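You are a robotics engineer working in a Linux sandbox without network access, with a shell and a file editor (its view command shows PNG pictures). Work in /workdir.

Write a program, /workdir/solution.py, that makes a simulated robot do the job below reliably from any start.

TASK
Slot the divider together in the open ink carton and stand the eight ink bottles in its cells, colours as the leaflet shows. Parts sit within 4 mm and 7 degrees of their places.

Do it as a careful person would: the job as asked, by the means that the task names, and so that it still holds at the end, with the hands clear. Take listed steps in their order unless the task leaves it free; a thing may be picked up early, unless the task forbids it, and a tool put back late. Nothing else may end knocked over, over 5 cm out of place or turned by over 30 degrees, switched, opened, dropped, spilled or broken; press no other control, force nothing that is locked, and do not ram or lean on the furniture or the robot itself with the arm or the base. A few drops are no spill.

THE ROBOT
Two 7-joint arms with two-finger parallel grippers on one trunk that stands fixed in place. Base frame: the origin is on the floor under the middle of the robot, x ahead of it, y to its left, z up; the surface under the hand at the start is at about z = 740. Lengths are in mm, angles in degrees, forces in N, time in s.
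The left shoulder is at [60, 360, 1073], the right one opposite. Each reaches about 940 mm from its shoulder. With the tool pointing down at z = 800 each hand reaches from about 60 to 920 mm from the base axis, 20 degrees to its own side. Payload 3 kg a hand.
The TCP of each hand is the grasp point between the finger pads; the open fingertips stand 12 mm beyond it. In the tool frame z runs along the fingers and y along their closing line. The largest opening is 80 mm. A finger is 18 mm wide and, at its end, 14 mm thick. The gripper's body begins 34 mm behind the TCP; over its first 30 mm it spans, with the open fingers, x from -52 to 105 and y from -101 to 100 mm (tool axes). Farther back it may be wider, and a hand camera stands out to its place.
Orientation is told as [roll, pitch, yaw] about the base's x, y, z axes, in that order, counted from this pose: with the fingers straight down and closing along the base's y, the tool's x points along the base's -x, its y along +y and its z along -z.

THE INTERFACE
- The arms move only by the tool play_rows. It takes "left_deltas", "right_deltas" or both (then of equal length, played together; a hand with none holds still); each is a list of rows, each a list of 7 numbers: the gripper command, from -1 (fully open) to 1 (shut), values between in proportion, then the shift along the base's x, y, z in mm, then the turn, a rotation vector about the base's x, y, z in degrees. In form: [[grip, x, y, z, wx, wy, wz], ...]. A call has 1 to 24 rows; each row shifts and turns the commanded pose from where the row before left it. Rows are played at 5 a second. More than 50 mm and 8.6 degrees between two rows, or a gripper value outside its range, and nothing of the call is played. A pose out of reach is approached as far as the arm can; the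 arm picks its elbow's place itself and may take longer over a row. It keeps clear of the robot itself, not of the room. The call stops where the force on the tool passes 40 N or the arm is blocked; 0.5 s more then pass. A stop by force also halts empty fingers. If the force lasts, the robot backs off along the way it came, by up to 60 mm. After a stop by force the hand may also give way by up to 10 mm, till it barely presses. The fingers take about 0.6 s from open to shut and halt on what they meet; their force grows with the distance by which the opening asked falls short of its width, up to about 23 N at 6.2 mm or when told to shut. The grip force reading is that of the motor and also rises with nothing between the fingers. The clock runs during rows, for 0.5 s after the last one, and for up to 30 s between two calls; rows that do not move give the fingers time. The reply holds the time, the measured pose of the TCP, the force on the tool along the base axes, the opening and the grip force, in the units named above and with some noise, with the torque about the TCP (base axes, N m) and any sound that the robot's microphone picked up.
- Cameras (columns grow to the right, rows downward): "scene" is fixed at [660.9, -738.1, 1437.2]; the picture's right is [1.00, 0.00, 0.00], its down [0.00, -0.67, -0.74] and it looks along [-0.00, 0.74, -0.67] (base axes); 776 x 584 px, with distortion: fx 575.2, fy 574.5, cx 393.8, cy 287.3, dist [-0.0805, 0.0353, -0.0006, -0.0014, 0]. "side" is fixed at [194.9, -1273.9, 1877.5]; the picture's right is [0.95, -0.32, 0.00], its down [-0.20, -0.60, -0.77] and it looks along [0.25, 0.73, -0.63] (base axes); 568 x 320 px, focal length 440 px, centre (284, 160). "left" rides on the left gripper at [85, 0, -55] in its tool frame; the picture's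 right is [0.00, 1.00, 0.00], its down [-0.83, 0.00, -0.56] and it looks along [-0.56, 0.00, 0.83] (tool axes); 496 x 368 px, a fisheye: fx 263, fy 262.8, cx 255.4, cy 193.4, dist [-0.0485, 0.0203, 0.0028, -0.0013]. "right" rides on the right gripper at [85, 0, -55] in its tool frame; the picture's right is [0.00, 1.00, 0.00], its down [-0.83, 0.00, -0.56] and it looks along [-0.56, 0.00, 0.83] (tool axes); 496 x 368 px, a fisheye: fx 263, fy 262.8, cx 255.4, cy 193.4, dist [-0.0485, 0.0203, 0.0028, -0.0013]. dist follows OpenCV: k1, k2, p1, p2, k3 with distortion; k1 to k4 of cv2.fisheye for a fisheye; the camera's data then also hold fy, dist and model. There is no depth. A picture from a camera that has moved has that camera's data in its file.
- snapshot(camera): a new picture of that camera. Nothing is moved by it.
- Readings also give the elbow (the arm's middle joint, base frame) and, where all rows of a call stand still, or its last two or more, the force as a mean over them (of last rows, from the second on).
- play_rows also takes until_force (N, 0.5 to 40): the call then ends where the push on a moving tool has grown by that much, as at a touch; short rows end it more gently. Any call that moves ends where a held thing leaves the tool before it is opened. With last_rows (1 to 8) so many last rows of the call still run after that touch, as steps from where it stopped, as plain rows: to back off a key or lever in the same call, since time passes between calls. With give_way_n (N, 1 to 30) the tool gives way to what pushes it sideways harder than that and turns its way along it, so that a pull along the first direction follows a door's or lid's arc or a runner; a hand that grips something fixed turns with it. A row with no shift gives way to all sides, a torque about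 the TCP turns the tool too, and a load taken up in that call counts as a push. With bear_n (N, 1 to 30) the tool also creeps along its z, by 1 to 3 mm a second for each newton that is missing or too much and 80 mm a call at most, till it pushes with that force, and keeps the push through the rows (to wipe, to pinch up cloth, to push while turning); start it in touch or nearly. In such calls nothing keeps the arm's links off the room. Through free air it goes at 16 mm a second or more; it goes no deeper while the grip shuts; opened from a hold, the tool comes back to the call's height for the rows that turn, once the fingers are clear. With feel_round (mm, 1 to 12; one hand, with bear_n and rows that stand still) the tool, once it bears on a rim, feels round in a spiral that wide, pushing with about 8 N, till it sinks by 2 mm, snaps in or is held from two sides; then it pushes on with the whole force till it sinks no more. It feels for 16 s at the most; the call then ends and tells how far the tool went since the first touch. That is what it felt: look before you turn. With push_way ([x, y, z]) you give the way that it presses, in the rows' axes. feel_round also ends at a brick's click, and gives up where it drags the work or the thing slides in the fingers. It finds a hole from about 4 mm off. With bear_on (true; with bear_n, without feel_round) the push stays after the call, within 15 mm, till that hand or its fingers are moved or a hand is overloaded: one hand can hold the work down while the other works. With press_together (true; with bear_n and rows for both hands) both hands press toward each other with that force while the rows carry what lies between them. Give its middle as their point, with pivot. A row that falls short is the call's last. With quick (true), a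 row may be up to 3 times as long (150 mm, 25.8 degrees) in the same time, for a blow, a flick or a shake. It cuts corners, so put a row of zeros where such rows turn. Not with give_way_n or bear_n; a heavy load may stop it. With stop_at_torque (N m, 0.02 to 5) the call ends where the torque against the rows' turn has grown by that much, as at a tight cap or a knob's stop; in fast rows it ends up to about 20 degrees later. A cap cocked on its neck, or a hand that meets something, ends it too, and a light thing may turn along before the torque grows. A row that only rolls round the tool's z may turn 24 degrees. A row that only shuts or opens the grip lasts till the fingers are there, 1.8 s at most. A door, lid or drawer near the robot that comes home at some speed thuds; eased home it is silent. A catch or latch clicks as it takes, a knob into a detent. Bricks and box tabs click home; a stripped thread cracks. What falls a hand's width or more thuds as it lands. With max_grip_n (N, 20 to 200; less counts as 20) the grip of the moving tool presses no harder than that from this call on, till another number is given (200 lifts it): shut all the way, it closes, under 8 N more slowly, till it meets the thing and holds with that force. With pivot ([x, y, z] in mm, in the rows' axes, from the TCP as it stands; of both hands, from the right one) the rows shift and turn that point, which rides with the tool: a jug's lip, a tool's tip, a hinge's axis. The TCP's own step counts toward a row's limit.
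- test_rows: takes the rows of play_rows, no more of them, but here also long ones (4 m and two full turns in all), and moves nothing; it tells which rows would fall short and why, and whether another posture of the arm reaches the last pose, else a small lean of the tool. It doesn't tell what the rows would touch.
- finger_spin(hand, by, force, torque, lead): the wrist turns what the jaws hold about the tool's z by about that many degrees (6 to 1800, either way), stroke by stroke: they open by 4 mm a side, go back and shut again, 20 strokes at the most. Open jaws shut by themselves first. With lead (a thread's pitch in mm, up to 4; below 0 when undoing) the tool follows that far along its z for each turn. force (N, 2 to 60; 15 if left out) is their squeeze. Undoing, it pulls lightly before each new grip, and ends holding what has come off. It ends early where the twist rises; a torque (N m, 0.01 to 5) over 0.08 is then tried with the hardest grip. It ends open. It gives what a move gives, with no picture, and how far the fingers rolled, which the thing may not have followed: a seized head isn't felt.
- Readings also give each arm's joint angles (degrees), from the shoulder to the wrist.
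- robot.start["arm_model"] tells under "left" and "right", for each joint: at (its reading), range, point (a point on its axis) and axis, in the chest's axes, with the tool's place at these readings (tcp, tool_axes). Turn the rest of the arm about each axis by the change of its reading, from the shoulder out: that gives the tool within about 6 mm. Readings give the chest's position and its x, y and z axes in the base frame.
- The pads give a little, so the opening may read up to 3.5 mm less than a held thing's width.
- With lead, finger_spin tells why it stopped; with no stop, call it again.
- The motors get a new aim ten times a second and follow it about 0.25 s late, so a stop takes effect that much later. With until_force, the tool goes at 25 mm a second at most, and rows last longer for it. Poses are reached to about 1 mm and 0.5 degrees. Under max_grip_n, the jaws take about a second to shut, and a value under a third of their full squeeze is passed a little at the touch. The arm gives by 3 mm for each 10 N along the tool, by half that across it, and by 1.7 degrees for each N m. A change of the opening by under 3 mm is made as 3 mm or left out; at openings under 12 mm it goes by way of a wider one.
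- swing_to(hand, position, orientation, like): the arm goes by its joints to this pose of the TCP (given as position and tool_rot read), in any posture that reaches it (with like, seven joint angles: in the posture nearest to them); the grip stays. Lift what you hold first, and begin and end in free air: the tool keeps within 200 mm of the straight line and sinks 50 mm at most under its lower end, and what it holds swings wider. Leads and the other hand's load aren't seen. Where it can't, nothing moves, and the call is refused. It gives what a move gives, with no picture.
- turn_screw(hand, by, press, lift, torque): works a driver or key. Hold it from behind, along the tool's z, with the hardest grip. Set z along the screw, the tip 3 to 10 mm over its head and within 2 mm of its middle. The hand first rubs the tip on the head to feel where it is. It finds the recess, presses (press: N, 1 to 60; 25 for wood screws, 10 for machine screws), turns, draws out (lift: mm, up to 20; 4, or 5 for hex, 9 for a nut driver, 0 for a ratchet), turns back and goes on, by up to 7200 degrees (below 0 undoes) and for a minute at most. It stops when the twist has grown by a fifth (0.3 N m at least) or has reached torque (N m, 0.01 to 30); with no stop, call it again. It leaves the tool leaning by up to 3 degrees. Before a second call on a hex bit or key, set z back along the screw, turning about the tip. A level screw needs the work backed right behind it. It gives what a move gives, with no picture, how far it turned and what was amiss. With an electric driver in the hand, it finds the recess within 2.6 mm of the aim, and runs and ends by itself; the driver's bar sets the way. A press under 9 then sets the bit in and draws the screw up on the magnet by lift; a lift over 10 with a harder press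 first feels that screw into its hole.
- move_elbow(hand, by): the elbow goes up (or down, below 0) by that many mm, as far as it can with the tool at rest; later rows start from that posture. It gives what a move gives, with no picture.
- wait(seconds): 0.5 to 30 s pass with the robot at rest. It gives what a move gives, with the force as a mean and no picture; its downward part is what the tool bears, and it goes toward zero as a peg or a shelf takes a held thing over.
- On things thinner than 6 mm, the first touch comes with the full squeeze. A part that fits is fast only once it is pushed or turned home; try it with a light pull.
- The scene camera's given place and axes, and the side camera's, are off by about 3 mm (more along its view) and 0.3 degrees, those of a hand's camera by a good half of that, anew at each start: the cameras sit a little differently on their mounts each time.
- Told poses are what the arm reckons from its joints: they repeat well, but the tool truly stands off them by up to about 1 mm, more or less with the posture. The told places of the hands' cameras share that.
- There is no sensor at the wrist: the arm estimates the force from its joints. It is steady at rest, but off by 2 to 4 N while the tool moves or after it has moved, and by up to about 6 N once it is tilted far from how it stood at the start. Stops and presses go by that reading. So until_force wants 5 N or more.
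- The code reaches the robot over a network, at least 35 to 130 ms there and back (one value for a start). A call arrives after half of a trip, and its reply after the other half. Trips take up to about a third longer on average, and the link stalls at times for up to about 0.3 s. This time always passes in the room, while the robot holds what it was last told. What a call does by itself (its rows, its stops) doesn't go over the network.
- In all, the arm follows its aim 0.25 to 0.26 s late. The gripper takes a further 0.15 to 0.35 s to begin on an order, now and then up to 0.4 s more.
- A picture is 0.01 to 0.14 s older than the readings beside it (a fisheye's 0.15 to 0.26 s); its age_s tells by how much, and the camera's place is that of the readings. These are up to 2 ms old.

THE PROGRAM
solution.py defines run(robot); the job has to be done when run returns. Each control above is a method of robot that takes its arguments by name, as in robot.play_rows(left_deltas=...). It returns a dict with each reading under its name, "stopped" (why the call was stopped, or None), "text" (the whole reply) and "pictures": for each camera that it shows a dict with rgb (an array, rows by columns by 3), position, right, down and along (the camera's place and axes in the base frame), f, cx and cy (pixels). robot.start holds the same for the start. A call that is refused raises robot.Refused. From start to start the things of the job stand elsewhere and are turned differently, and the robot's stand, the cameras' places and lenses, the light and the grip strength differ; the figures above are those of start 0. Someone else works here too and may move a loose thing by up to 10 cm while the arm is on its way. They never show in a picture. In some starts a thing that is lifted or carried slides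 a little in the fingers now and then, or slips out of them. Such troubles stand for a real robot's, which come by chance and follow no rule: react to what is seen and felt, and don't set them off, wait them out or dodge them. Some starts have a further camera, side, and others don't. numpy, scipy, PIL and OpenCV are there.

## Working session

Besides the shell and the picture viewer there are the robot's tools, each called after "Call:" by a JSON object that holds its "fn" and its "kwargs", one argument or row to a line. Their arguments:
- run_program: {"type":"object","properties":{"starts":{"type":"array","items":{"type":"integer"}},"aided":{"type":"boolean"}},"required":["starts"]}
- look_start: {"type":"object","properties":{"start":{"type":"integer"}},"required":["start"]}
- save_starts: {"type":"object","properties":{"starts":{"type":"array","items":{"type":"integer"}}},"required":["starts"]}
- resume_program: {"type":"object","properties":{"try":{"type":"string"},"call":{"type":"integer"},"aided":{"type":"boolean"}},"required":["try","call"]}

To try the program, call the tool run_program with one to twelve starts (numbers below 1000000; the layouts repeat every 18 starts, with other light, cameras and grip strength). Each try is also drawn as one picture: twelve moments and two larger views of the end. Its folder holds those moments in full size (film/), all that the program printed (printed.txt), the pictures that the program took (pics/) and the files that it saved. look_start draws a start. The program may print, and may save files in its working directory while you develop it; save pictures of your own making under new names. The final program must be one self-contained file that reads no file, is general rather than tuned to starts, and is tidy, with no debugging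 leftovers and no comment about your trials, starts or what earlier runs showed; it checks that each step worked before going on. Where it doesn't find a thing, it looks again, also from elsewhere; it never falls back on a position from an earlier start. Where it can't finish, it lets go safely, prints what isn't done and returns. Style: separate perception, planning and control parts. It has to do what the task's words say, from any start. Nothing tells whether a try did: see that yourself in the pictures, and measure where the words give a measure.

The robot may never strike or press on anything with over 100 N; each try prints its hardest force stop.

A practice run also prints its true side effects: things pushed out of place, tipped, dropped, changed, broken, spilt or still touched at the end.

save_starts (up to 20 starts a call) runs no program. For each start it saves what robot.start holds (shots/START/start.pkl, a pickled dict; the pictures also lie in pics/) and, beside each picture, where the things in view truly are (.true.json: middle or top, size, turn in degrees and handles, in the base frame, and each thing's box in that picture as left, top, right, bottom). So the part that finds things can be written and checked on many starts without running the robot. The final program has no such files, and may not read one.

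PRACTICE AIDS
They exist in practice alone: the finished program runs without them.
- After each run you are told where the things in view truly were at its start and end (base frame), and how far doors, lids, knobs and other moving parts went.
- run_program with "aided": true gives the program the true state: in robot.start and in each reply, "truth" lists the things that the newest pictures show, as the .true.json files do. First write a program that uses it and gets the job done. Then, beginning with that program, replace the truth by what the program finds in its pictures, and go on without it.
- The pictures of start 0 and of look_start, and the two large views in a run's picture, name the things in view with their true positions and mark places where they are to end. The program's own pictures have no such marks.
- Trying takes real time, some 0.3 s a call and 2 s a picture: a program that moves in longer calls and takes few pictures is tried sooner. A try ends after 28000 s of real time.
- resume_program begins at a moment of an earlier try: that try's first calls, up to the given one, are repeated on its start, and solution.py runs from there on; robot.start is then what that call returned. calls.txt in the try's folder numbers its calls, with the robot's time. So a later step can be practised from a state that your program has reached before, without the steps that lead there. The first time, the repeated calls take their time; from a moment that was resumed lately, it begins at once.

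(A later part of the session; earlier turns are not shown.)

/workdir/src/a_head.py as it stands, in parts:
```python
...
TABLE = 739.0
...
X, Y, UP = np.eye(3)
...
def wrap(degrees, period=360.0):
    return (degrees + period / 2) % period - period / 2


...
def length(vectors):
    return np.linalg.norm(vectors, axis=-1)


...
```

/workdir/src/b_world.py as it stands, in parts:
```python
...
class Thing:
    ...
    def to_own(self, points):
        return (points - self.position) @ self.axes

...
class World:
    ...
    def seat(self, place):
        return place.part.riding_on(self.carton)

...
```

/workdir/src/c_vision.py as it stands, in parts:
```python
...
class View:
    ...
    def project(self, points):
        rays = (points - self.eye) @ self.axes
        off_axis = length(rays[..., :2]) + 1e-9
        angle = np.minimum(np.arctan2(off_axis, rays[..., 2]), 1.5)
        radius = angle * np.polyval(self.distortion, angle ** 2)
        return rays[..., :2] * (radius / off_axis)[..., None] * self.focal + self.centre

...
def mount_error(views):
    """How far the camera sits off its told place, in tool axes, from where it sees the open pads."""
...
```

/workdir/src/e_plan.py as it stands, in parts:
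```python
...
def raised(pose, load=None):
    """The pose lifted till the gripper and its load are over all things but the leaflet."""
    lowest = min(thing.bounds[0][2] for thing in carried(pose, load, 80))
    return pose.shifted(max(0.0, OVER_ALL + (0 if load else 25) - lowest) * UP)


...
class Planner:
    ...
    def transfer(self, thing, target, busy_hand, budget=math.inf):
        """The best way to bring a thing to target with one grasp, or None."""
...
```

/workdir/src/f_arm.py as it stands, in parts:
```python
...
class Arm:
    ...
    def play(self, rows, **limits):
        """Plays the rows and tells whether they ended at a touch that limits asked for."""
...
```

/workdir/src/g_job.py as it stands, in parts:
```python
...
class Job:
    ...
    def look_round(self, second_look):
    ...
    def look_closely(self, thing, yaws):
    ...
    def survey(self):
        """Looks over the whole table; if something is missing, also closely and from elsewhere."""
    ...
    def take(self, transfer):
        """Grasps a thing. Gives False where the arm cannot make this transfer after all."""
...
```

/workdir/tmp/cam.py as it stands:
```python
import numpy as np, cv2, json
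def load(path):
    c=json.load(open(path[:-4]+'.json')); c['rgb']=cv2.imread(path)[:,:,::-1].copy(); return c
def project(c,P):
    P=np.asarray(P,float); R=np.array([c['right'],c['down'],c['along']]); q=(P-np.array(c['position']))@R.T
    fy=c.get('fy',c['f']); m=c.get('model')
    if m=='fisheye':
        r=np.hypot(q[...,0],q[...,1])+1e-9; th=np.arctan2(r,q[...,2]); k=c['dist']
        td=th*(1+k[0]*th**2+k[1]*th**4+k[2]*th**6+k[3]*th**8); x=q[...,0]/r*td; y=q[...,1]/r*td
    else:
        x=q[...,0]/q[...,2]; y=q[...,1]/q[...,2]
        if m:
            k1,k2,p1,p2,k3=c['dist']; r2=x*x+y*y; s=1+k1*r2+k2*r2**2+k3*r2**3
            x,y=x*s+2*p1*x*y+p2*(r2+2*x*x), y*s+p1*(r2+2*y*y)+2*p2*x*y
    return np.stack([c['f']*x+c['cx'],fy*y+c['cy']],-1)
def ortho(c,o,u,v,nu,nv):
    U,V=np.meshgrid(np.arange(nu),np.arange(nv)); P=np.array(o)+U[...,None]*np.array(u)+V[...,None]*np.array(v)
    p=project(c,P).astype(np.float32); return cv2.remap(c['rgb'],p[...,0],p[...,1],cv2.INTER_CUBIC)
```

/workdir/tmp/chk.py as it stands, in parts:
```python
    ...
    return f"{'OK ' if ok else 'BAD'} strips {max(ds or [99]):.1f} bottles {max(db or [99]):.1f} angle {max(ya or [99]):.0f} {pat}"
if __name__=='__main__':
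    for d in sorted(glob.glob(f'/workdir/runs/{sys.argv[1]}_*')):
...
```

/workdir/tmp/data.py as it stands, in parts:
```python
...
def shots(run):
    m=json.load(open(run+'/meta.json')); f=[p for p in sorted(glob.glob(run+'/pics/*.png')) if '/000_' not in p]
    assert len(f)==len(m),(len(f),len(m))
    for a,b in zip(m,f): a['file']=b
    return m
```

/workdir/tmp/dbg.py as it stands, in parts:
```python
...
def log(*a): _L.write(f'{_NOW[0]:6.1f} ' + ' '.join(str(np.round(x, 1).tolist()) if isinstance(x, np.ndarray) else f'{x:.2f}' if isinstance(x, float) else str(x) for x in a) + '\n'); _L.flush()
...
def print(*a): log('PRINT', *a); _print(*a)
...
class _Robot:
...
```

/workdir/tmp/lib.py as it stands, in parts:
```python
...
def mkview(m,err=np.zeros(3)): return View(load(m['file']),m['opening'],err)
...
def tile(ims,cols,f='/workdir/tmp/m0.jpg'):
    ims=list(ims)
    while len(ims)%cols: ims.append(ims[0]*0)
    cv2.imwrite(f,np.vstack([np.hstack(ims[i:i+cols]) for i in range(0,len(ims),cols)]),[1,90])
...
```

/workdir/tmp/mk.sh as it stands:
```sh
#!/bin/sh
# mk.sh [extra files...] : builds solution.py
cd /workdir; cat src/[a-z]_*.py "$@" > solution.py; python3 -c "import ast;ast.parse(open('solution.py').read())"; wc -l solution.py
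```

```bash
cd /workdir
cat > tmp/x3.py <<'E'

def run(robot):
    rb=_Robot(robot); J=Job(rb); J.survey(); w=J.world
    rng=np.random.default_rng(int(abs(w.carton.position[0])*1000))
    done=[]
    for n in range(4):
        try:
            cands=[t for t in w.loose if t.kind!='bottle']
            if not cands: break
            s=cands[rng.integers(len(cands))]
            place=w.places[0 if s.kind=='long' else 1]
            tr=J.planner.transfer(s,w.seat(place),J.arm.hand)
            if not tr or not J.take(tr): w.loose.remove(s); continue
            arm=J.arm
            first=raised(arm.pose,arm.load); last=raised(tr.set_down,arm.load)
            up=arm.rows([first],20,7.5); p0=arm.pose; arm.pose=first; over=arm.rows([last],40,7.5); arm.pose=p0
            z=[[arm.grip]+[0.]*6]
            rows=up+z*3+over+z
            k=int(rng.integers(0,3)) if rng.random()<.6 else len(up)+3+int(rng.integers(-1,max(1,len(over)-3)))
            rows=[[0.6 if i>=k else r[0],*r[1:]] for i,r in enumerate(rows)][:k+5]
            arm.load=None; arm.grip=0.6; arm.play(rows); rb.wait(seconds=2)
            def drop_survey(): return J.look_round(False)
            drop_survey()
            T=[t for m in _META[-6:] for t in m['truth'] if 'divider' in t['name']]
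            known=[t.middle for t in w.loose if t.kind!='bottle']+done
            T=[t for t in T if min([length(np.array(t['centre'])-q) for q in known] or [99])>6]
            if not T: log('DROP',s.kind,k,len(up),'not seen'); continue
            t=T[0]; c=np.array(t['centre'],float); done.append(c)
            log('DROP',s.kind,'row',k,'of',len(up),'first',len(_META)-6,t['name'][:5],'in rack',w.rack.to_own(c),'in carton',w.carton.to_own(c),'yaw',float(wrap(t['yaw']-w.rack.yaw,180)),'tilt',t['tilt'],t['foot_top_z'])
            _META[-1]['drop']=t
            th=Thing('short',c*(1,1,0)+TABLE*UP,np.eye(3))
            for y in (-60,60,180):
                try: J.look_closely(th,[y+d for d in (0,20,-20)])
                except Trouble as e: log('no close',y)
        except Trouble as e: log('TROUBLE',str(e)); break
E
tmp/mk.sh tmp/dbg.py tmp/x3.py
```

```text
1638 solution.py
```

Call:
{"fn": "run_program", "kwargs": {
  "starts": [19,20,21,22,23,25,26,28,29,32,33,34],
  "aided": true
}}

```text
start 19: the program ran to its end; ended at 240 s after 193 calls; force stops 0; side effects: none; picture: runs/016_start19/film.png
truly, at the start (base frame, mm): open ink carton middle [473.0, -111.0, 767.0], turned 48.0 degrees; long divider strip middle [763.0, 183.0, 772.0], turned -51.0 degrees; short divider strip middle [646.0, 89.0, 772.0], turned -51.0 degrees; short divider strip middle [685.0, 120.0, 772.0], turned -51.0 degrees; short divider strip middle [724.0, 152.0, 772.0], turned -51.0 degrees; black stencil ink bottle middle [769.0, -101.0, 783.0], turned -67.0 degrees; black stencil ink bottle middle [689.0, -394.0, 783.0], turned -158.0 degrees; blue stencil ink bottle middle [638.0, -245.0, 783.0], turned -8.0 degrees; blue stencil ink bottle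 middle [745.0, -183.0, 783.0], turned 90.0 degrees; red stencil ink bottle middle [650.0, -31.0, 783.0], turned -136.0 degrees; red stencil ink bottle middle [625.0, -105.0, 783.0], turned -161.0 degrees; green stencil ink bottle middle [622.0, -399.0, 783.0], turned -37.0 degrees; green stencil ink bottle middle [671.0, -178.0, 783.0], turned 25.0 degrees; strip rack middle [705.0, 136.0, 751.0], turned -51.0 degrees
truly, at the end (base frame, mm): open ink carton middle [473.0, -111.0, 767.0], turned 48.0 degrees; long divider strip middle [762.0, 183.0, 772.0], turned -51.0 degrees; short divider strip middle [643.0, 88.0, 772.0], turned -51.0 degrees; short divider strip middle [587.0, 17.0, 741.0], turned -49.0 degrees; short divider strip middle [653.0, 79.0, 786.0], turned -51.0 degrees; black stencil ink bottle middle [769.0, -101.0, 783.0], turned -67.0 degrees; black stencil ink bottle middle [689.0, -394.0, 783.0], turned -158.0 degrees; blue stencil ink bottle middle [638.0, -245.0, 783.0], turned -8.0 degrees; blue stencil ink bottle middle [745.0, -183.0, 783.0], turned 90.0 degrees; red stencil ink bottle middle [650.0, -31.0, 783.0], turned -136.0 degrees; red stencil ink bottle middle [625.0, -105.0, 783.0], turned -161.0 degrees; green stencil ink bottle middle [622.0, -399.0, 783.0], turned -37.0 degrees; green stencil ink bottle middle [671.0, -178.0, 783.0], turned 25.0 degrees; strip rack middle [703.0, 135.0, 751.0], turned -51.0 degrees; ink pack leaflet middle [963.0, -143.0, 873.0], turned -92.0 degrees

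start 20: the program ran to its end; ended at 270 s after 195 calls; force stops 0; side effects: none; picture: runs/016_start20/film.png
truly, at the start (base frame, mm): open ink carton middle [569.0, 203.0, 767.0], turned -133.0 degrees; long divider strip middle [754.0, 369.0, 772.0], turned -106.0 degrees; short divider strip middle [610.0, 412.0, 772.0], turned -106.0 degrees; short divider strip middle [658.0, 397.0, 772.0], turned -106.0 degrees; short divider strip middle [706.0, 383.0, 772.0], turned -106.0 degrees; black stencil ink bottle middle [812.0, -256.0, 783.0], turned -149.0 degrees; black stencil ink bottle middle [682.0, -180.0, 783.0], turned 154.0 degrees; blue stencil ink bottle middle [593.0, 38.0, 783.0], turned 63.0 degrees; blue stencil ink bottle middle [710.0, 19.0, 783.0], turned -139.0 degrees; red stencil ink bottle middle [654.0, -94.0, 783.0], turned -176.0 degrees; red stencil ink bottle middle [707.0, 187.0, 783.0], turned -83.0 degrees; green stencil ink bottle middle [571.0, -291.0, 783.0], turned -67.0 degrees; green stencil ink bottle middle [723.0, -244.0, 783.0], turned 103.0 degrees; strip rack middle [682.0, 390.0, 751.0], turned -106.0 degrees
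truly, at the end (base frame, mm): open ink carton middle [569.0, 203.0, 767.0], turned -133.0 degrees; long divider strip middle [659.0, 289.0, 806.0], turned -121.0 degrees; short divider strip middle [609.0, 412.0, 772.0], turned -107.0 degrees; short divider strip middle [657.0, 397.0, 772.0], turned -107.0 degrees; short divider strip middle [703.0, 384.0, 772.0], turned -106.0 degrees; black stencil ink bottle middle [812.0, -256.0, 783.0], turned -149.0 degrees; black stencil ink bottle middle [682.0, -180.0, 783.0], turned 154.0 degrees; blue stencil ink bottle middle [593.0, 38.0, 783.0], turned 63.0 degrees; blue stencil ink bottle middle [710.0, 19.0, 783.0], turned -139.0 degrees; red stencil ink bottle middle [654.0, -94.0, 783.0], turned -176.0 degrees; red stencil ink bottle middle [707.0, 187.0, 783.0], turned -83.0 degrees; green stencil ink bottle middle [571.0, -291.0, 783.0], turned -67.0 degrees; green stencil ink bottle middle [723.0, -244.0, 783.0], turned 103.0 degrees; strip rack middle [681.0, 391.0, 751.0], turned -106.0 degrees; ink pack leaflet middle [921.0, 83.0, 873.0], turned -86.0 degrees

start 21: the program ran to its end; ended at 255 s after 191 calls; force stops 0; side effects: none; picture: runs/016_start21/film.png
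truly, at the start (base frame, mm): open ink carton middle [560.0, -27.0, 767.0], turned 20.0 degrees; long divider strip middle [618.0, 306.0, 772.0], turned -73.0 degrees; short divider strip middle [474.0, 262.0, 772.0], turned -73.0 degrees; short divider strip middle [522.0, 276.0, 772.0], turned -73.0 degrees; short divider strip middle [570.0, 291.0, 772.0], turned -73.0 degrees; black stencil ink bottle middle [632.0, -412.0, 783.0], turned 126.0 degrees; black stencil ink bottle middle [466.0, -214.0, 783.0], turned -134.0 degrees; blue stencil ink bottle middle [560.0, -132.0, 783.0], turned 164.0 degrees; blue stencil ink bottle middle [446.0, -139.0, 783.0], turned -122.0 degrees; red stencil ink bottle middle [759.0, -23.0, 783.0], turned -139.0 degrees; red stencil ink bottle middle [720.0, -105.0, 783.0], turned -117.0 degrees; green stencil ink bottle middle [775.0, -304.0, 783.0], turned 97.0 degrees; green stencil ink bottle middle [350.0, -161.0, 783.0], turned -115.0 degrees; strip rack middle [546.0, 284.0, 751.0], turned -73.0 degrees; ink pack leaflet middle [912.0, -29.0, 873.0], turned -90.0 degrees
truly, at the end (base frame, mm): open ink carton middle [560.0, -27.0, 767.0], turned 20.0 degrees; long divider strip middle [617.0, 306.0, 772.0], turned -73.0 degrees; short divider strip middle [474.0, 261.0, 772.0], turned -73.0 degrees; short divider strip middle [522.0, 277.0, 772.0], turned -73.0 degrees; short divider strip middle [569.0, 291.0, 772.0], turned -73.0 degrees; black stencil ink bottle middle [632.0, -412.0, 783.0], turned 126.0 degrees; black stencil ink bottle middle [466.0, -214.0, 783.0], turned -134.0 degrees; blue stencil ink bottle middle [560.0, -132.0, 783.0], turned 164.0 degrees; blue stencil ink bottle middle [446.0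, -139.0, 783.0], turned -122.0 degrees; red stencil ink bottle middle [759.0, -23.0, 783.0], turned -139.0 degrees; red stencil ink bottle middle [720.0, -105.0, 783.0], turned -117.0 degrees; green stencil ink bottle middle [775.0, -304.0, 783.0], turned 97.0 degrees; green stencil ink bottle middle [350.0, -161.0, 783.0], turned -115.0 degrees; strip rack middle [545.0, 284.0, 751.0], turned -73.0 degrees; batch slip box middle [935.0, 540.0, 765.0], turned -85.0 degrees; ink pack leaflet middle [912.0, -29.0, 873.0], turned -90.0 degrees

start 22: the program ran to its end; ended at 235 s after 184 calls; force stops 0; side effects: none; picture: runs/016_start22/film.png
truly, at the start (base frame, mm): open ink carton middle [719.0, 61.0, 767.0], turned 86.0 degrees; long divider strip middle [599.0, 218.0, 772.0], turned -93.0 degrees; short divider strip middle [450.0, 224.0, 772.0], turned -93.0 degrees; short divider strip middle [500.0, 222.0, 772.0], turned -93.0 degrees; short divider strip middle [549.0, 220.0, 772.0], turned -93.0 degrees; black stencil ink bottle middle [478.0, -73.0, 783.0], turned 38.0 degrees; black stencil ink bottle middle [625.0, -147.0, 783.0], turned -1.0 degrees; blue stencil ink bottle middle [593.0, -270.0, 783.0], turned -79.0 degrees; blue stencil ink bottle middle [802.0, -373.0, 783.0], turned 150.0 degrees; red stencil ink bottle middle [627.0, -44.0, 783.0], turned 3.0 degrees; red stencil ink bottle middle [708.0, -292.0, 783.0], turned -34.0 degrees; green stencil ink bottle middle [538.0, -516.0, 783.0], turned 111.0 degrees; green stencil ink bottle middle [422.0, -255.0, 783.0], turned -80.0 degrees; strip rack middle [525.0, 221.0, 751.0], turned -93.0 degrees
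truly, at the end (base frame, mm): open ink carton middle [719.0, 61.0, 767.0], turned 86.0 degrees; long divider strip middle [599.0, 217.0, 772.0], turned -93.0 degrees; short divider strip middle [450.0, 224.0, 772.0], turned -93.0 degrees; short divider strip middle [499.0, 225.0, 772.0], turned -93.0 degrees; short divider strip middle [550.0, 223.0, 772.0], turned -93.0 degrees; black stencil ink bottle middle [478.0, -73.0, 783.0], turned 38.0 degrees; black stencil ink bottle middle [625.0, -147.0, 783.0], turned -1.0 degrees; blue stencil ink bottle middle [593.0, -270.0, 783.0], turned -79.0 degrees; blue stencil ink bottle middle [802.0, -373.0, 783.0], turned 150.0 degrees; red stencil ink bottle middle [627.0, -44.0, 783.0], turned 3.0 degrees; red stencil ink bottle middle [708.0, -292.0, 783.0], turned -34.0 degrees; green stencil ink bottle middle [538.0, -516.0, 783.0], turned 111.0 degrees; green stencil ink bottle middle [422.0, -255.0, 783.0], turned -80.0 degrees; strip rack middle [524.0, 221.0, 751.0], turned -93.0 degrees; ink pack leaflet middle [908.0, -3.0, 873.0], turned -90.0 degrees

start 23: the program ran to its end; ended at 237 s after 187 calls; force stops 0; side effects: none; picture: runs/016_start23/film.png
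truly, at the start (base frame, mm): open ink carton middle [417.0, -261.0, 767.0], turned 146.0 degrees; long divider strip middle [640.0, 144.0, 772.0], turned -100.0 degrees; short divider strip middle [492.0, 169.0, 772.0], turned -100.0 degrees; short divider strip middle [541.0, 161.0, 772.0], turned -100.0 degrees; short divider strip middle [590.0, 152.0, 772.0], turned -100.0 degrees; black stencil ink bottle middle [658.0, -327.0, 783.0], turned 26.0 degrees; black stencil ink bottle middle [449.0, -89.0, 783.0], turned -53.0 degrees; blue stencil ink bottle middle [695.0, -86.0, 783.0], turned -174.0 degrees; blue stencil ink bottle middle [555.0, -360.0, 783.0], turned -142.0 degrees; red stencil ink bottle middle [629.0, -125.0, 783.0], turned -149.0 degrees; red stencil ink bottle middle [547.0, -447.0, 783.0], turned 26.0 degrees; green stencil ink bottle middle [719.0, -499.0, 783.0], turned -134.0 degrees; green stencil ink bottle middle [534.0, 30.0, 783.0], turned -9.0 degrees; strip rack middle [566.0, 157.0, 751.0], turned -100.0 degrees; ink pack leaflet middle [897.0, -53.0, 873.0], turned -89.0 degrees
truly, at the end (base frame, mm): open ink carton middle [417.0, -261.0, 767.0], turned 146.0 degrees; long divider strip middle [639.0, 144.0, 772.0], turned -100.0 degrees; short divider strip middle [491.0, 171.0, 772.0], turned -100.0 degrees; short divider strip middle [541.0, 161.0, 772.0], turned -100.0 degrees; short divider strip middle [590.0, 152.0, 772.0], turned -100.0 degrees; black stencil ink bottle middle [658.0, -327.0, 783.0], turned 26.0 degrees; black stencil ink bottle middle [449.0, -89.0, 783.0], turned -53.0 degrees; blue stencil ink bottle middle [695.0, -86.0, 783.0], turned -174.0 degrees; blue stencil ink bottle middle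 [555.0, -360.0, 783.0], turned -142.0 degrees; red stencil ink bottle middle [629.0, -125.0, 783.0], turned -149.0 degrees; red stencil ink bottle middle [547.0, -447.0, 783.0], turned 26.0 degrees; green stencil ink bottle middle [719.0, -499.0, 783.0], turned -134.0 degrees; green stencil ink bottle middle [534.0, 30.0, 783.0], turned -9.0 degrees; strip rack middle [565.0, 157.0, 751.0], turned -100.0 degrees; ink pack leaflet middle [897.0, -53.0, 873.0], turned -89.0 degrees

start 25: the program ran to its end; ended at 242 s after 186 calls; force stops 0; side effects: none; picture: runs/016_start25/film.png
truly, at the start (base frame, mm): open ink carton middle [437.0, -46.0, 767.0], turned -92.0 degrees; long divider strip middle [713.0, 259.0, 772.0], turned -94.0 degrees; short divider strip middle [564.0, 269.0, 772.0], turned -94.0 degrees; short divider strip middle [614.0, 266.0, 772.0], turned -94.0 degrees; short divider strip middle [663.0, 262.0, 772.0], turned -94.0 degrees; black stencil ink bottle middle [351.0, -268.0, 783.0], turned -119.0 degrees; black stencil ink bottle middle [608.0, 43.0, 783.0], turned -135.0 degrees; blue stencil ink bottle middle [665.0, -123.0, 783.0], turned -152.0 degrees; blue stencil ink bottle middle [669.0, -202.0, 783.0], turned -142.0 degrees; red stencil ink bottle middle [683.0, -280.0, 783.0], turned -156.0 degrees; red stencil ink bottle middle [810.0, -331.0, 783.0], turned -133.0 degrees; green stencil ink bottle middle [612.0, -472.0, 783.0], turned -48.0 degrees; green stencil ink bottle middle [647.0, 137.0, 783.0], turned 84.0 degrees; strip rack middle [638.0, 264.0, 751.0], turned -94.0 degrees; ink pack leaflet middle [872.0, 83.0, 873.0], turned -85.0 degrees
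truly, at the end (base frame, mm): open ink carton middle [437.0, -46.0, 767.0], turned -92.0 degrees; long divider strip middle [550.0, 110.0, 741.0], turned -93.0 degrees; short divider strip middle [562.0, 269.0, 772.0], turned -93.0 degrees; short divider strip middle [614.0, 267.0, 772.0], turned -93.0 degrees; short divider strip middle [662.0, 263.0, 772.0], turned -93.0 degrees; black stencil ink bottle middle [351.0, -268.0, 783.0], turned -119.0 degrees; black stencil ink bottle middle [608.0, 43.0, 783.0], turned -135.0 degrees; blue stencil ink bottle middle [665.0, -123.0, 783.0], turned -152.0 degrees; blue stencil ink bottle middle [669.0, -202.0, 783.0], turned -142.0 degrees; red stencil ink bottle middle [683.0, -280.0, 783.0], turned -156.0 degrees; red stencil ink bottle middle [810.0, -331.0, 783.0], turned -133.0 degrees; green stencil ink bottle middle [612.0, -472.0, 783.0], turned -48.0 degrees; green stencil ink bottle middle [647.0, 137.0, 783.0], turned 84.0 degrees; strip rack middle [637.0, 264.0, 751.0], turned -93.0 degrees; ink pack leaflet middle [872.0, 83.0, 873.0], turned -85.0 degrees; batch slip box middle [935.0, 540.0, 765.0], turned -85.0 degrees

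start 26: the program ran to its end; ended at 244 s after 185 calls; force stops 0; side effects: none; picture: runs/016_start26/film.png
truly, at the start (base frame, mm): open ink carton middle [565.0, 44.0, 767.0], turned -113.0 degrees; long divider strip middle [589.0, 236.0, 772.0], turned -85.0 degrees; short divider strip middle [440.0, 224.0, 772.0], turned -85.0 degrees; short divider strip middle [490.0, 228.0, 772.0], turned -85.0 degrees; short divider strip middle [539.0, 232.0, 772.0], turned -85.0 degrees; black stencil ink bottle middle [748.0, -420.0, 783.0], turned -7.0 degrees; black stencil ink bottle middle [483.0, -136.0, 783.0], turned 102.0 degrees; blue stencil ink bottle middle [603.0, -477.0, 783.0], turned 73.0 degrees; blue stencil ink bottle middle [566.0, -107.0, 783.0], turned 101.0 degrees; red stencil ink bottle middle [643.0, -224.0, 783.0], turned 92.0 degrees; red stencil ink bottle middle [724.0, -351.0, 783.0], turned -70.0 degrees; green stencil ink bottle middle [373.0, -189.0, 783.0], turned -88.0 degrees; green stencil ink bottle middle [583.0, -231.0, 783.0], turned 16.0 degrees; strip rack middle [514.0, 230.0, 751.0], turned -85.0 degrees; ink pack leaflet middle [901.0, -39.0, 873.0], turned -93.0 degrees
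truly, at the end (base frame, mm): open ink carton middle [566.0, 44.0, 767.0], turned -113.0 degrees; long divider strip middle [610.0, 175.0, 781.0], turned -94.0 degrees; short divider strip middle [439.0, 223.0, 772.0], turned -86.0 degrees; short divider strip middle [529.0, 158.0, 756.0], turned -91.0 degrees; short divider strip middle [539.0, 235.0, 772.0], turned -85.0 degrees; black stencil ink bottle middle [748.0, -420.0, 783.0], turned -7.0 degrees; black stencil ink bottle middle [483.0, -136.0, 783.0], turned 102.0 degrees; blue stencil ink bottle middle [603.0, -477.0, 783.0], turned 73.0 degrees; blue stencil ink bottle middle [566.0, -107.0, 783.0], turned 101.0 degrees; red stencil ink bottle middle [643.0, -224.0, 783.0], turned 92.0 degrees; red stencil ink bottle middle [724.0, -351.0, 783.0], turned -70.0 degrees; green stencil ink bottle middle [373.0, -189.0, 783.0], turned -88.0 degrees; green stencil ink bottle middle [583.0, -231.0, 783.0], turned 16.0 degrees; strip rack middle [514.0, 230.0, 751.0], turned -85.0 degrees

start 28: the program ran to its end; ended at 239 s after 185 calls; force stops 0; side effects: none; picture: runs/016_start28/film.png
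truly, at the start (base frame, mm): open ink carton middle [543.0, 102.0, 767.0], turned 115.0 degrees; long divider strip middle [607.0, 347.0, 772.0], turned -86.0 degrees; short divider strip middle [457.0, 338.0, 772.0], turned -86.0 degrees; short divider strip middle [507.0, 341.0, 772.0], turned -86.0 degrees; short divider strip middle [557.0, 344.0, 772.0], turned -86.0 degrees; black stencil ink bottle middle [623.0, -105.0, 783.0], turned 116.0 degrees; black stencil ink bottle middle [736.0, -130.0, 783.0], turned 0.0 degrees; blue stencil ink bottle middle [493.0, -80.0, 783.0], turned -85.0 degrees; blue stencil ink bottle middle [668.0, 228.0, 783.0], turned -31.0 degrees; red stencil ink bottle middle [642.0, -404.0, 783.0], turned 153.0 degrees; red stencil ink bottle middle [538.0, -207.0, 783.0], turned 3.0 degrees; green stencil ink bottle middle [382.0, -275.0, 783.0], turned -107.0 degrees; green stencil ink bottle middle [824.0, -229.0, 783.0], turned -78.0 degrees; strip rack middle [532.0, 343.0, 751.0], turned -86.0 degrees; ink pack leaflet middle [824.0, 125.0, 873.0], turned -95.0 degrees
truly, at the end (base frame, mm): open ink carton middle [543.0, 102.0, 767.0], turned 115.0 degrees; long divider strip middle [576.0, 263.0, 759.0], turned -86.0 degrees; short divider strip middle [425.0, 333.0, 753.0], turned -86.0 degrees; short divider strip middle [505.0, 340.0, 772.0], turned -86.0 degrees; short divider strip middle [524.0, 118.0, 745.0], turned -66.0 degrees; black stencil ink bottle middle [623.0, -105.0, 783.0], turned 116.0 degrees; black stencil ink bottle middle [736.0, -130.0, 783.0], turned 0.0 degrees; blue stencil ink bottle middle [493.0, -80.0, 783.0], turned -85.0 degrees; blue stencil ink bottle middle [668.0, 228.0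, 783.0], turned -31.0 degrees; red stencil ink bottle middle [642.0, -404.0, 783.0], turned 153.0 degrees; red stencil ink bottle middle [538.0, -207.0, 783.0], turned 3.0 degrees; green stencil ink bottle middle [382.0, -275.0, 783.0], turned -107.0 degrees; green stencil ink bottle middle [824.0, -229.0, 783.0], turned -78.0 degrees; strip rack middle [531.0, 342.0, 751.0], turned -86.0 degrees; ink pack leaflet middle [824.0, 125.0, 873.0], turned -95.0 degrees

start 29: the program ran to its end; ended at 246 s after 197 calls; force stops 0; side effects: none; picture: runs/016_start29/film.png
truly, at the start (base frame, mm): open ink carton middle [696.0, 29.0, 767.0], turned 92.0 degrees; long divider strip middle [822.0, 247.0, 772.0], turned -83.0 degrees; short divider strip middle [673.0, 228.0, 772.0], turned -83.0 degrees; short divider strip middle [723.0, 234.0, 772.0], turned -83.0 degrees; short divider strip middle [773.0, 240.0, 772.0], turned -83.0 degrees; black stencil ink bottle middle [800.0, -246.0, 783.0], turned 38.0 degrees; black stencil ink bottle middle [807.0, -61.0, 783.0], turned 53.0 degrees; blue stencil ink bottle middle [675.0, -329.0, 783.0], turned -160.0 degrees; blue stencil ink bottle middle [846.0, 0.0, 783.0], turned 110.0 degrees; red stencil ink bottle middle [796.0, -162.0, 783.0], turned -74.0 degrees; red stencil ink bottle middle [765.0, -386.0, 783.0], turned -148.0 degrees; green stencil ink bottle middle [883.0, -437.0, 783.0], turned -79.0 degrees; green stencil ink bottle middle [621.0, -446.0, 783.0], turned 20.0 degrees; strip rack middle [748.0, 237.0, 751.0], turned -83.0 degrees
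truly, at the end (base frame, mm): open ink carton middle [696.0, 29.0, 767.0], turned 92.0 degrees; long divider strip middle [768.0, 125.0, 758.0], turned -66.0 degrees; short divider strip middle [631.0, 227.0, 746.0], turned 98.0 degrees; short divider strip middle [720.0, 234.0, 772.0], turned -83.0 degrees; short divider strip middle [731.0, 126.0, 764.0], turned -50.0 degrees; black stencil ink bottle middle [800.0, -246.0, 783.0], turned 38.0 degrees; black stencil ink bottle middle [807.0, -61.0, 783.0], turned 53.0 degrees; blue stencil ink bottle middle [675.0, -329.0, 783.0], turned -160.0 degrees; blue stencil ink bottle middle [846.0, 0.0, 783.0], turned 110.0 degrees; red stencil ink bottle middle [796.0, -162.0, 783.0], turned -74.0 degrees; red stencil ink bottle middle [765.0, -386.0, 783.0], turned -148.0 degrees; green stencil ink bottle middle [883.0, -437.0, 783.0], turned -79.0 degrees; green stencil ink bottle middle [621.0, -446.0, 783.0], turned 20.0 degrees; strip rack middle [745.0, 237.0, 751.0], turned -83.0 degrees; ink pack leaflet middle [1058.0, -28.0, 873.0], turned -92.0 degrees

start 32: the program ran to its end; ended at 243 s after 189 calls; force stops 0; side effects: none; picture: runs/016_start32/film.png
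truly, at the start (base frame, mm): open ink carton middle [645.0, -46.0, 767.0], turned -6.0 degrees; long divider strip middle [589.0, 166.0, 772.0], turned -123.0 degrees; short divider strip middle [463.0, 247.0, 772.0], turned -123.0 degrees; short divider strip middle [505.0, 220.0, 772.0], turned -123.0 degrees; short divider strip middle [547.0, 193.0, 772.0], turned -123.0 degrees; black stencil ink bottle middle [515.0, 42.0, 783.0], turned -95.0 degrees; black stencil ink bottle middle [675.0, -430.0, 783.0], turned -65.0 degrees; blue stencil ink bottle middle [900.0, -301.0, 783.0], turned -110.0 degrees; blue stencil ink bottle middle [592.0, -264.0, 783.0], turned 135.0 degrees; red stencil ink bottle middle [653.0, -528.0, 783.0], turned 12.0 degrees; red stencil ink bottle middle [703.0, -195.0, 783.0], turned 61.0 degrees; green stencil ink bottle middle [577.0, -392.0, 783.0], turned 121.0 degrees; green stencil ink bottle middle [843.0, -414.0, 783.0], turned -100.0 degrees; ink pack leaflet middle [895.0, -31.0, 873.0], turned -91.0 degrees; strip rack middle [526.0, 207.0, 751.0], turned -123.0 degrees
truly, at the end (base frame, mm): open ink carton middle [645.0, -46.0, 767.0], turned -6.0 degrees; long divider strip middle [589.0, 166.0, 772.0], turned -123.0 degrees; short divider strip middle [646.0, 66.0, 741.0], turned -160.0 degrees; short divider strip middle [504.0, 220.0, 772.0], turned -123.0 degrees; short divider strip middle [547.0, 193.0, 772.0], turned -123.0 degrees; black stencil ink bottle middle [515.0, 42.0, 783.0], turned -95.0 degrees; black stencil ink bottle middle [675.0, -430.0, 783.0], turned -65.0 degrees; blue stencil ink bottle middle [900.0, -301.0, 783.0], turned -110.0 degrees; blue stencil ink bottle middle [592.0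, -264.0, 783.0], turned 135.0 degrees; red stencil ink bottle middle [653.0, -528.0, 783.0], turned 12.0 degrees; red stencil ink bottle middle [703.0, -195.0, 783.0], turned 61.0 degrees; green stencil ink bottle middle [577.0, -392.0, 783.0], turned 121.0 degrees; green stencil ink bottle middle [843.0, -414.0, 783.0], turned -100.0 degrees; strip rack middle [526.0, 207.0, 751.0], turned -123.0 degrees; ink pack leaflet middle [895.0, -31.0, 873.0], turned -91.0 degrees

start 33: the program ran to its end; ended at 256 s after 195 calls; force stops 0; side effects: none; picture: runs/016_start33/film.png
truly, at the start (base frame, mm): open ink carton middle [647.0, -49.0, 767.0], turned -85.0 degrees; long divider strip middle [777.0, 212.0, 772.0], turned -125.0 degrees; short divider strip middle [654.0, 297.0, 772.0], turned -125.0 degrees; short divider strip middle [695.0, 269.0, 772.0], turned -125.0 degrees; short divider strip middle [736.0, 240.0, 772.0], turned -125.0 degrees; black stencil ink bottle middle [557.0, 51.0, 783.0], turned 49.0 degrees; black stencil ink bottle middle [656.0, -223.0, 783.0], turned 143.0 degrees; blue stencil ink bottle middle [779.0, -326.0, 783.0], turned -32.0 degrees; blue stencil ink bottle middle [780.0, -391.0, 783.0], turned -78.0 degrees; red stencil ink bottle middle [571.0, -350.0, 783.0], turned -20.0 degrees; red stencil ink bottle middle [739.0, -200.0, 783.0], turned -59.0 degrees; green stencil ink bottle middle [455.0, -54.0, 783.0], turned 133.0 degrees; green stencil ink bottle middle [799.0, -85.0, 783.0], turned 86.0 degrees; strip rack middle [715.0, 254.0, 751.0], turned -125.0 degrees
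truly, at the end (base frame, mm): open ink carton middle [647.0, -49.0, 767.0], turned -85.0 degrees; long divider strip middle [767.0, 189.0, 786.0], turned -136.0 degrees; short divider strip middle [661.0, 83.0, 741.0], turned -153.0 degrees; short divider strip middle [676.0, 282.0, 763.0], turned -124.0 degrees; short divider strip middle [736.0, 240.0, 772.0], turned -125.0 degrees; black stencil ink bottle middle [557.0, 51.0, 783.0], turned 49.0 degrees; black stencil ink bottle middle [656.0, -223.0, 783.0], turned 143.0 degrees; blue stencil ink bottle middle [779.0, -326.0, 783.0], turned -32.0 degrees; blue stencil ink bottle middle [780.0, -391.0, 783.0], turned -78.0 degrees; red stencil ink bottle middle [571.0, -350.0, 783.0], turned -20.0 degrees; red stencil ink bottle middle [739.0, -200.0, 783.0], turned -59.0 degrees; green stencil ink bottle middle [455.0, -54.0, 783.0], turned 133.0 degrees; green stencil ink bottle middle [799.0, -85.0, 783.0], turned 86.0 degrees; strip rack middle [716.0, 254.0, 751.0], turned -125.0 degrees; ink pack leaflet middle [975.0, 59.0, 873.0], turned -89.0 degrees

start 34: the program ran to its end; ended at 250 s after 195 calls; force stops 0; side effects: none; picture: runs/016_start34/film.png
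truly, at the start (base frame, mm): open ink carton middle [528.0, -15.0, 767.0], turned 120.0 degrees; long divider strip middle [640.0, 228.0, 772.0], turned -70.0 degrees; short divider strip middle [499.0, 177.0, 772.0], turned -70.0 degrees; short divider strip middle [546.0, 194.0, 772.0], turned -70.0 degrees; short divider strip middle [593.0, 211.0, 772.0], turned -70.0 degrees; black stencil ink bottle middle [915.0, -260.0, 783.0], turned 101.0 degrees; black stencil ink bottle middle [731.0, -41.0, 783.0], turned -1.0 degrees; blue stencil ink bottle middle [598.0, -254.0, 783.0], turned -34.0 degrees; blue stencil ink bottle middle [865.0, 43.0, 783.0], turned 22.0 degrees; red stencil ink bottle middle [686.0, -207.0, 783.0], turned -157.0 degrees; red stencil ink bottle middle [549.0, -430.0, 783.0], turned -158.0 degrees; green stencil ink bottle middle [772.0, -250.0, 783.0], turned -57.0 degrees; green stencil ink bottle middle [826.0, -352.0, 783.0], turned 32.0 degrees; strip rack middle [570.0, 202.0, 751.0], turned -70.0 degrees
truly, at the end (base frame, mm): open ink carton middle [528.0, -15.0, 767.0], turned 120.0 degrees; long divider strip middle [644.0, 229.0, 772.0], turned -70.0 degrees; short divider strip middle [515.0, 190.0, 764.0], turned -70.0 degrees; short divider strip middle [523.0, 168.0, 761.0], turned -70.0 degrees; short divider strip middle [595.0, 210.0, 772.0], turned -70.0 degrees; black stencil ink bottle middle [915.0, -260.0, 783.0], turned 101.0 degrees; black stencil ink bottle middle [731.0, -41.0, 783.0], turned -1.0 degrees; blue stencil ink bottle middle [598.0, -254.0, 783.0], turned -34.0 degrees; blue stencil ink bottle middle [865.0, 43.0, 783.0], turned 22.0 degrees; red stencil ink bottle middle [686.0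, -207.0, 783.0], turned -157.0 degrees; red stencil ink bottle middle [549.0, -430.0, 783.0], turned -158.0 degrees; green stencil ink bottle middle [772.0, -250.0, 783.0], turned -57.0 degrees; green stencil ink bottle middle [826.0, -352.0, 783.0], turned 32.0 degrees; strip rack middle [572.0, 203.0, 751.0], turned -70.0 degrees
```

```bash
cd /workdir && grep -E "DROP|TROUBLE|STOP|track.*FAIL" runs/016_*/log.txt | sed 's/runs.016_start//; s/.log.txt//' | cut -c1-190
```

```text
19:  63.4 DROP long row 2 of 5 first 7 long  in rack [-0.9, -75.1, 33.0] in carton [-412.2, 17.6, 33.0] yaw 0.13 tilt 1 [748.0, 796.0]
19: 117.9 DROP short row 9 of 5 first 17 short in rack [-13.6, 72.5, 46.0] in carton [-264.7, 6.4, 46.0] yaw 0.28 tilt 21 [762.0, 808.0]
19: 171.1 DROP short row 9 of 5 first 27 short in rack [-20.4, 166.2, 2.0] in carton [-171.0, -2.0, 2.0] yaw 2.12 tilt 90 [740.0, 743.0]
19: 228.4 DROP short row 0 of 5 first 37 short in rack [-0.1, 78.3, 33.0] in carton [-261.2, -7.9, 33.0] yaw 0.00 tilt 6 [748.0, 796.0]
20:  64.3 DROP short row 2 of 5 first 7 short in rack [1.2, 73.9, 33.0] in carton [-182.7, -111.9, 33.0] yaw -0.37 tilt 0 [748.0, 796.0]
20: 126.1 DROP short row 1 of 5 first 17 short in rack [0.0, 24.7, 33.0] in carton [-203.6, -67.2, 33.0] yaw -0.46 tilt 1 [748.0, 796.0]
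20: 187.5 DROP short row 0 of 5 first 27 short in rack [0.4, -26.5, 33.0] in carton [-226.7, -21.8, 33.0] yaw 0.52 tilt 0 [748.0, 796.0]
20: 251.5 DROP long row 10 of 5 first 37 long  in rack [-103.6, -8.9, 67.0] in carton [-125.9, 7.7, 67.0] yaw -14.39 tilt 18 [761.0, 852.0]
21:  65.7 DROP short row 2 of 5 first 7 short in rack [-0.0, 74.0, 33.0] in carton [-16.6, -299.1, 33.0] yaw 0.13 tilt 0 [748.0, 796.0]
21: 124.9 DROP short row 7 of 5 first 17 short in rack [2.1, 23.3, 33.0] in carton [-67.1, -298.0, 33.0] yaw 0.12 tilt 0 [748.0, 796.0]
21: 182.6 DROP short row 0 of 5 first 27 short in rack [1.0, -25.8, 33.0] in carton [-116.1, -295.4, 33.0] yaw 0.25 tilt 1 [748.0, 796.0]
21: 236.9 DROP long row 2 of 5 first 37 long  in rack [1.6, -76.0, 33.0] in carton [-166.4, -293.4, 33.0] yaw 0.24 tilt 0 [748.0, 796.0]
22:  59.7 DROP long row 1 of 5 first 7 long  in rack [-0.9, -73.6, 33.0] in carton [-148.8, -130.4, 33.0] yaw -0.33 tilt 0 [748.0, 796.0]
22: 112.7 DROP short row 1 of 5 first 17 short in rack [-0.3, 75.5, 33.0] in carton [-145.8, -279.5, 33.0] yaw -0.25 tilt 0 [748.0, 796.0]
22: 167.3 DROP short row 1 of 5 first 27 short in rack [1.8, 25.6, 33.0] in carton [-149.1, -229.7, 33.0] yaw -0.35 tilt 1 [748.0, 796.0]
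22: 222.0 DROP short row 1 of 5 first 37 short in rack [2.7, -24.0, 33.0] in carton [-150.5, -179.6, 33.0] yaw -0.24 tilt 0 [748.0, 796.0]
23:  59.8 DROP long row 0 of 5 first 7 long  in rack [0.9, -76.4, 33.0] in carton [-39.1, 460.4, 33.0] yaw -0.23 tilt 0 [748.0, 796.0]
23: 113.5 DROP short row 0 of 5 first 17 short in rack [0.3, 25.0, 33.0] in carton [-131.9, 419.3, 33.0] yaw 0.80 tilt 1 [748.0, 796.0]
23: 169.1 DROP short row 1 of 5 first 27 short in rack [2.7, 73.9, 33.0] in carton [-177.4, 401.2, 33.0] yaw -0.55 tilt 1 [748.0, 796.0]
23: 225.3 DROP short row 2 of 5 first 37 short in rack [0.3, -26.5, 33.0] in carton [-85.2, 439.5, 33.0] yaw -0.27 tilt 0 [748.0, 796.0]
25:  57.4 DROP short row 0 of 5 first 7 short in rack [2.4, -25.2, 33.0] in carton [-315.9, 217.7, 33.0] yaw -0.39 tilt 0 [748.0, 796.0]
25: 108.9 DROP short row 0 of 5 first 17 short in rack [2.0, 76.0, 33.0] in carton [-319.1, 116.6, 33.0] yaw 0.52 tilt 0 [748.0, 796.0]
25: 170.6 DROP long row 12 of 5 first 27 long  in rack [-157.1, 76.9, 2.0] in carton [-159.8, 109.0, 2.0] yaw 0.33 tilt 90 [740.0, 743.0]
25: 224.5 DROP short row 0 of 5 first 37 short in rack [4.0, 22.9, 33.0] in carton [-318.6, 168.6, 33.0] yaw 0.19 tilt 4 [748.0, 796.0]
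26:  59.8 DROP short row 10 of 5 first 7 short in rack [-63.5, -15.5, 28.0] in carton [-102.5, -76.0, 28.0] yaw 4.16 tilt 37 [739.0, 794.0]
26: 119.0 DROP short row 2 of 5 first 17 short in rack [-71.9, -10.4, 17.0] in carton [-92.6, -76.2, 17.0] yaw -5.83 tilt 90 [740.0, 772.0]
26: 175.4 DROP long row 9 of 5 first 27 long  in rack [-61.9, -92.5, 42.0] in carton [-139.4, -8.0, 42.0] yaw -8.77 tilt 95 [759.0, 803.0]
26: 230.9 DROP short row 1 of 5 first 37 short in rack [0.5, 73.9, 33.0] in carton [-118.1, -184.3, 33.0] yaw -0.69 tilt 0 [748.0, 796.0]
28:  57.5 DROP long row 9 of 5 first 7 long  in rack [-80.4, -41.9, 23.0] in carton [-132.9, 102.1, 23.0] yaw -1.81 tilt 51 [740.0, 785.0]
28: 108.3 DROP short row 2 of 5 first 17 short in rack [-0.7, 24.8, 33.0] in carton [-231.5, 69.1, 33.0] yaw 0.04 tilt 0 [748.0, 796.0]
28: 161.9 DROP short row 18 of 5 first 27 short in rack [-224.6, 22.3, 6.0] in carton [-22.6, -10.9, 6.0] yaw 20.17 tilt 90 [744.0, 747.0]
28: 218.7 DROP short row 1 of 5 first 37 short in rack [-3.9, 106.1, 14.0] in carton [-259.3, -8.5, 14.0] yaw 0.00 tilt 119 [740.0, 766.0]
29:  58.9 DROP short row 13 of 5 first 7 short in rack [-108.1, 33.8, 25.0] in carton [-96.5, 34.0, 25.0] yaw 44.85 tilt 7 [740.0, 788.0]
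29: 116.0 DROP short row 13 of 5 first 17 short in rack [6.6, 114.6, 7.0] in carton [-202.1, -57.1, 7.0] yaw 3.66 tilt 100 [740.0, 752.0]
29: 172.1 DROP long row 11 of 5 first 27 long  in rack [-111.1, -6.6, 19.0] in carton [-97.4, 74.0, 19.0] yaw 15.96 tilt 60 [740.0, 777.0]
29: 228.8 DROP short row 0 of 5 first 37 short in rack [2.4, 27.6, 33.0] in carton [-206.7, 28.1, 33.0] yaw -0.25 tilt 0 [748.0, 796.0]
32:  64.0 DROP long row 2 of 5 first 7 long  in rack [1.1, -75.3, 33.0] in carton [-77.9, 208.9, 33.0] yaw -0.34 tilt 0 [748.0, 796.0]
32: 118.3 DROP short row 0 of 5 first 17 short in rack [0.5, 25.7, 33.0] in carton [-167.0, 254.0, 33.0] yaw -0.25 tilt 1 [748.0, 796.0]
32: 179.7 DROP short row 24 of 5 first 27 short in rack [-52.1, -177.1, 2.0] in carton [-10.9, 115.3, 2.0] yaw -37.22 tilt 90 [740.0, 743.0]
32: 230.1 DROP short row 1 of 5 first 37 short in rack [0.9, -25.3, 33.0] in carton [-122.4, 231.4, 33.0] yaw -0.32 tilt 0 [748.0, 796.0]
33:  66.2 DROP short row 0 of 5 first 7 short in rack [-0.2, -26.7, 33.0] in carton [-279.9, 118.0, 33.0] yaw -0.08 tilt 0 [748.0, 796.0]
33: 127.9 DROP short row 12 of 5 first 17 short in rack [-171.7, -55.5, 2.0] in carton [-130.8, 28.3, 2.0] yaw -28.02 tilt 90 [740.0, 743.0]
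33: 181.7 DROP short row 0 of 5 first 27 short in rack [-1.1, 47.3, 24.0] in carton [-327.5, 62.3, 24.0] yaw 0.91 tilt 90 [762.0, 765.0]
33: 237.9 DROP long row 8 of 5 first 37 long  in rack [-24.0, -79.6, 47.0] in carton [-227.3, 143.1, 47.0] yaw -11.15 tilt 1 [762.0, 810.0]
34:  71.9 DROP short row 9 of 5 first 9 short in rack [-17.5, 53.3, 25.0] in carton [-160.6, 88.5, 25.0] yaw 0.24 tilt 52 [748.0, 780.0]
34: 129.5 DROP short row 0 of 5 first 19 short in rack [-1.3, -26.3, 33.0] in carton [-161.8, 171.0, 33.0] yaw 0.06 tilt 1 [748.0, 796.0]
34: 185.4 DROP long row 2 of 5 first 29 long  in rack [-2.4, -77.6, 33.0] in carton [-152.7, 221.1, 33.0] yaw 0.07 tilt 6 [748.0, 796.0]
34: 238.1 DROP short row 2 of 5 first 39 short in rack [6.8, 56.2, 25.0] in carton [-183.3, 91.1, 25.0] yaw 0.08 tilt 62 [751.0, 777.0]
```

```bash
cd /workdir
cat tmp/data.py; cat > tmp/drops.py <<'E'
from lib import *
def drop_cases():
    out=[]
    for d in sorted(glob.glob('/workdir/runs/016_*')):
        m=shots(d)
        for i,x in enumerate(m):
            if 'drop' in x and not (x['drop']['foot_top_z'][0]==748 and x['drop']['tilt']<8):
                close=[y for y in m[i+1:i+4] if y['tag']=='look_closely']
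                out.append((d.split('_start')[1],m,i,x['drop'],m[i-5:i+1],close))
    return out
def merr(m): return {h:mount_error([mkview(x) for x in m[:6] if x['cam']==h]) for h in ('left','right')}
if __name__=='__main__':
    ims=[]
    for s,m,i,t,sv,cl in drop_cases():
        print(s,i,t['name'][:5],t['tilt'],len(cl))
        v=mkview(cl[0]); u,w=v.project(np.array(t['centre'],float)); 
        im=cv2.getRectSubPix(np.clip(v.rgb[:,:,::-1]*1.3,0,255).astype(np.uint8),(280,220),(float(u),float(w)))
        cv2.putText(im,f"{s}/{i} t{t['tilt']}",(4,16),0,.5,(0,255,255),1); ims.append(im)
    tile(ims,5)
E
cd tmp && python3 drops.py
```

```text
import json,glob,sys
sys.path.insert(0,'/workdir/tmp')
from cam import load
def shots(run):
    m=json.load(open(run+'/meta.json')); f=[p for p in sorted(glob.glob(run+'/pics/*.png')) if '/000_' not in p]
    assert len(f)==len(m),(len(f),len(m))
    for a,b in zip(m,f): a['file']=b
    return m
19 22 short 21 3
19 32 short 90 3
20 42 long  18 3
25 32 long  90 3
26 12 short 37 3
26 22 short 90 3
26 32 long  95 3
28 12 long  51 3
28 32 short 90 3
28 42 short 119 3
29 12 short 7 3
29 22 short 100 3
29 32 long  60 3
32 32 short 90 3
33 22 short 90 3
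33 32 short 90 3
33 42 long  1 3
34 14 short 52 3
34 44 short 62 3
```

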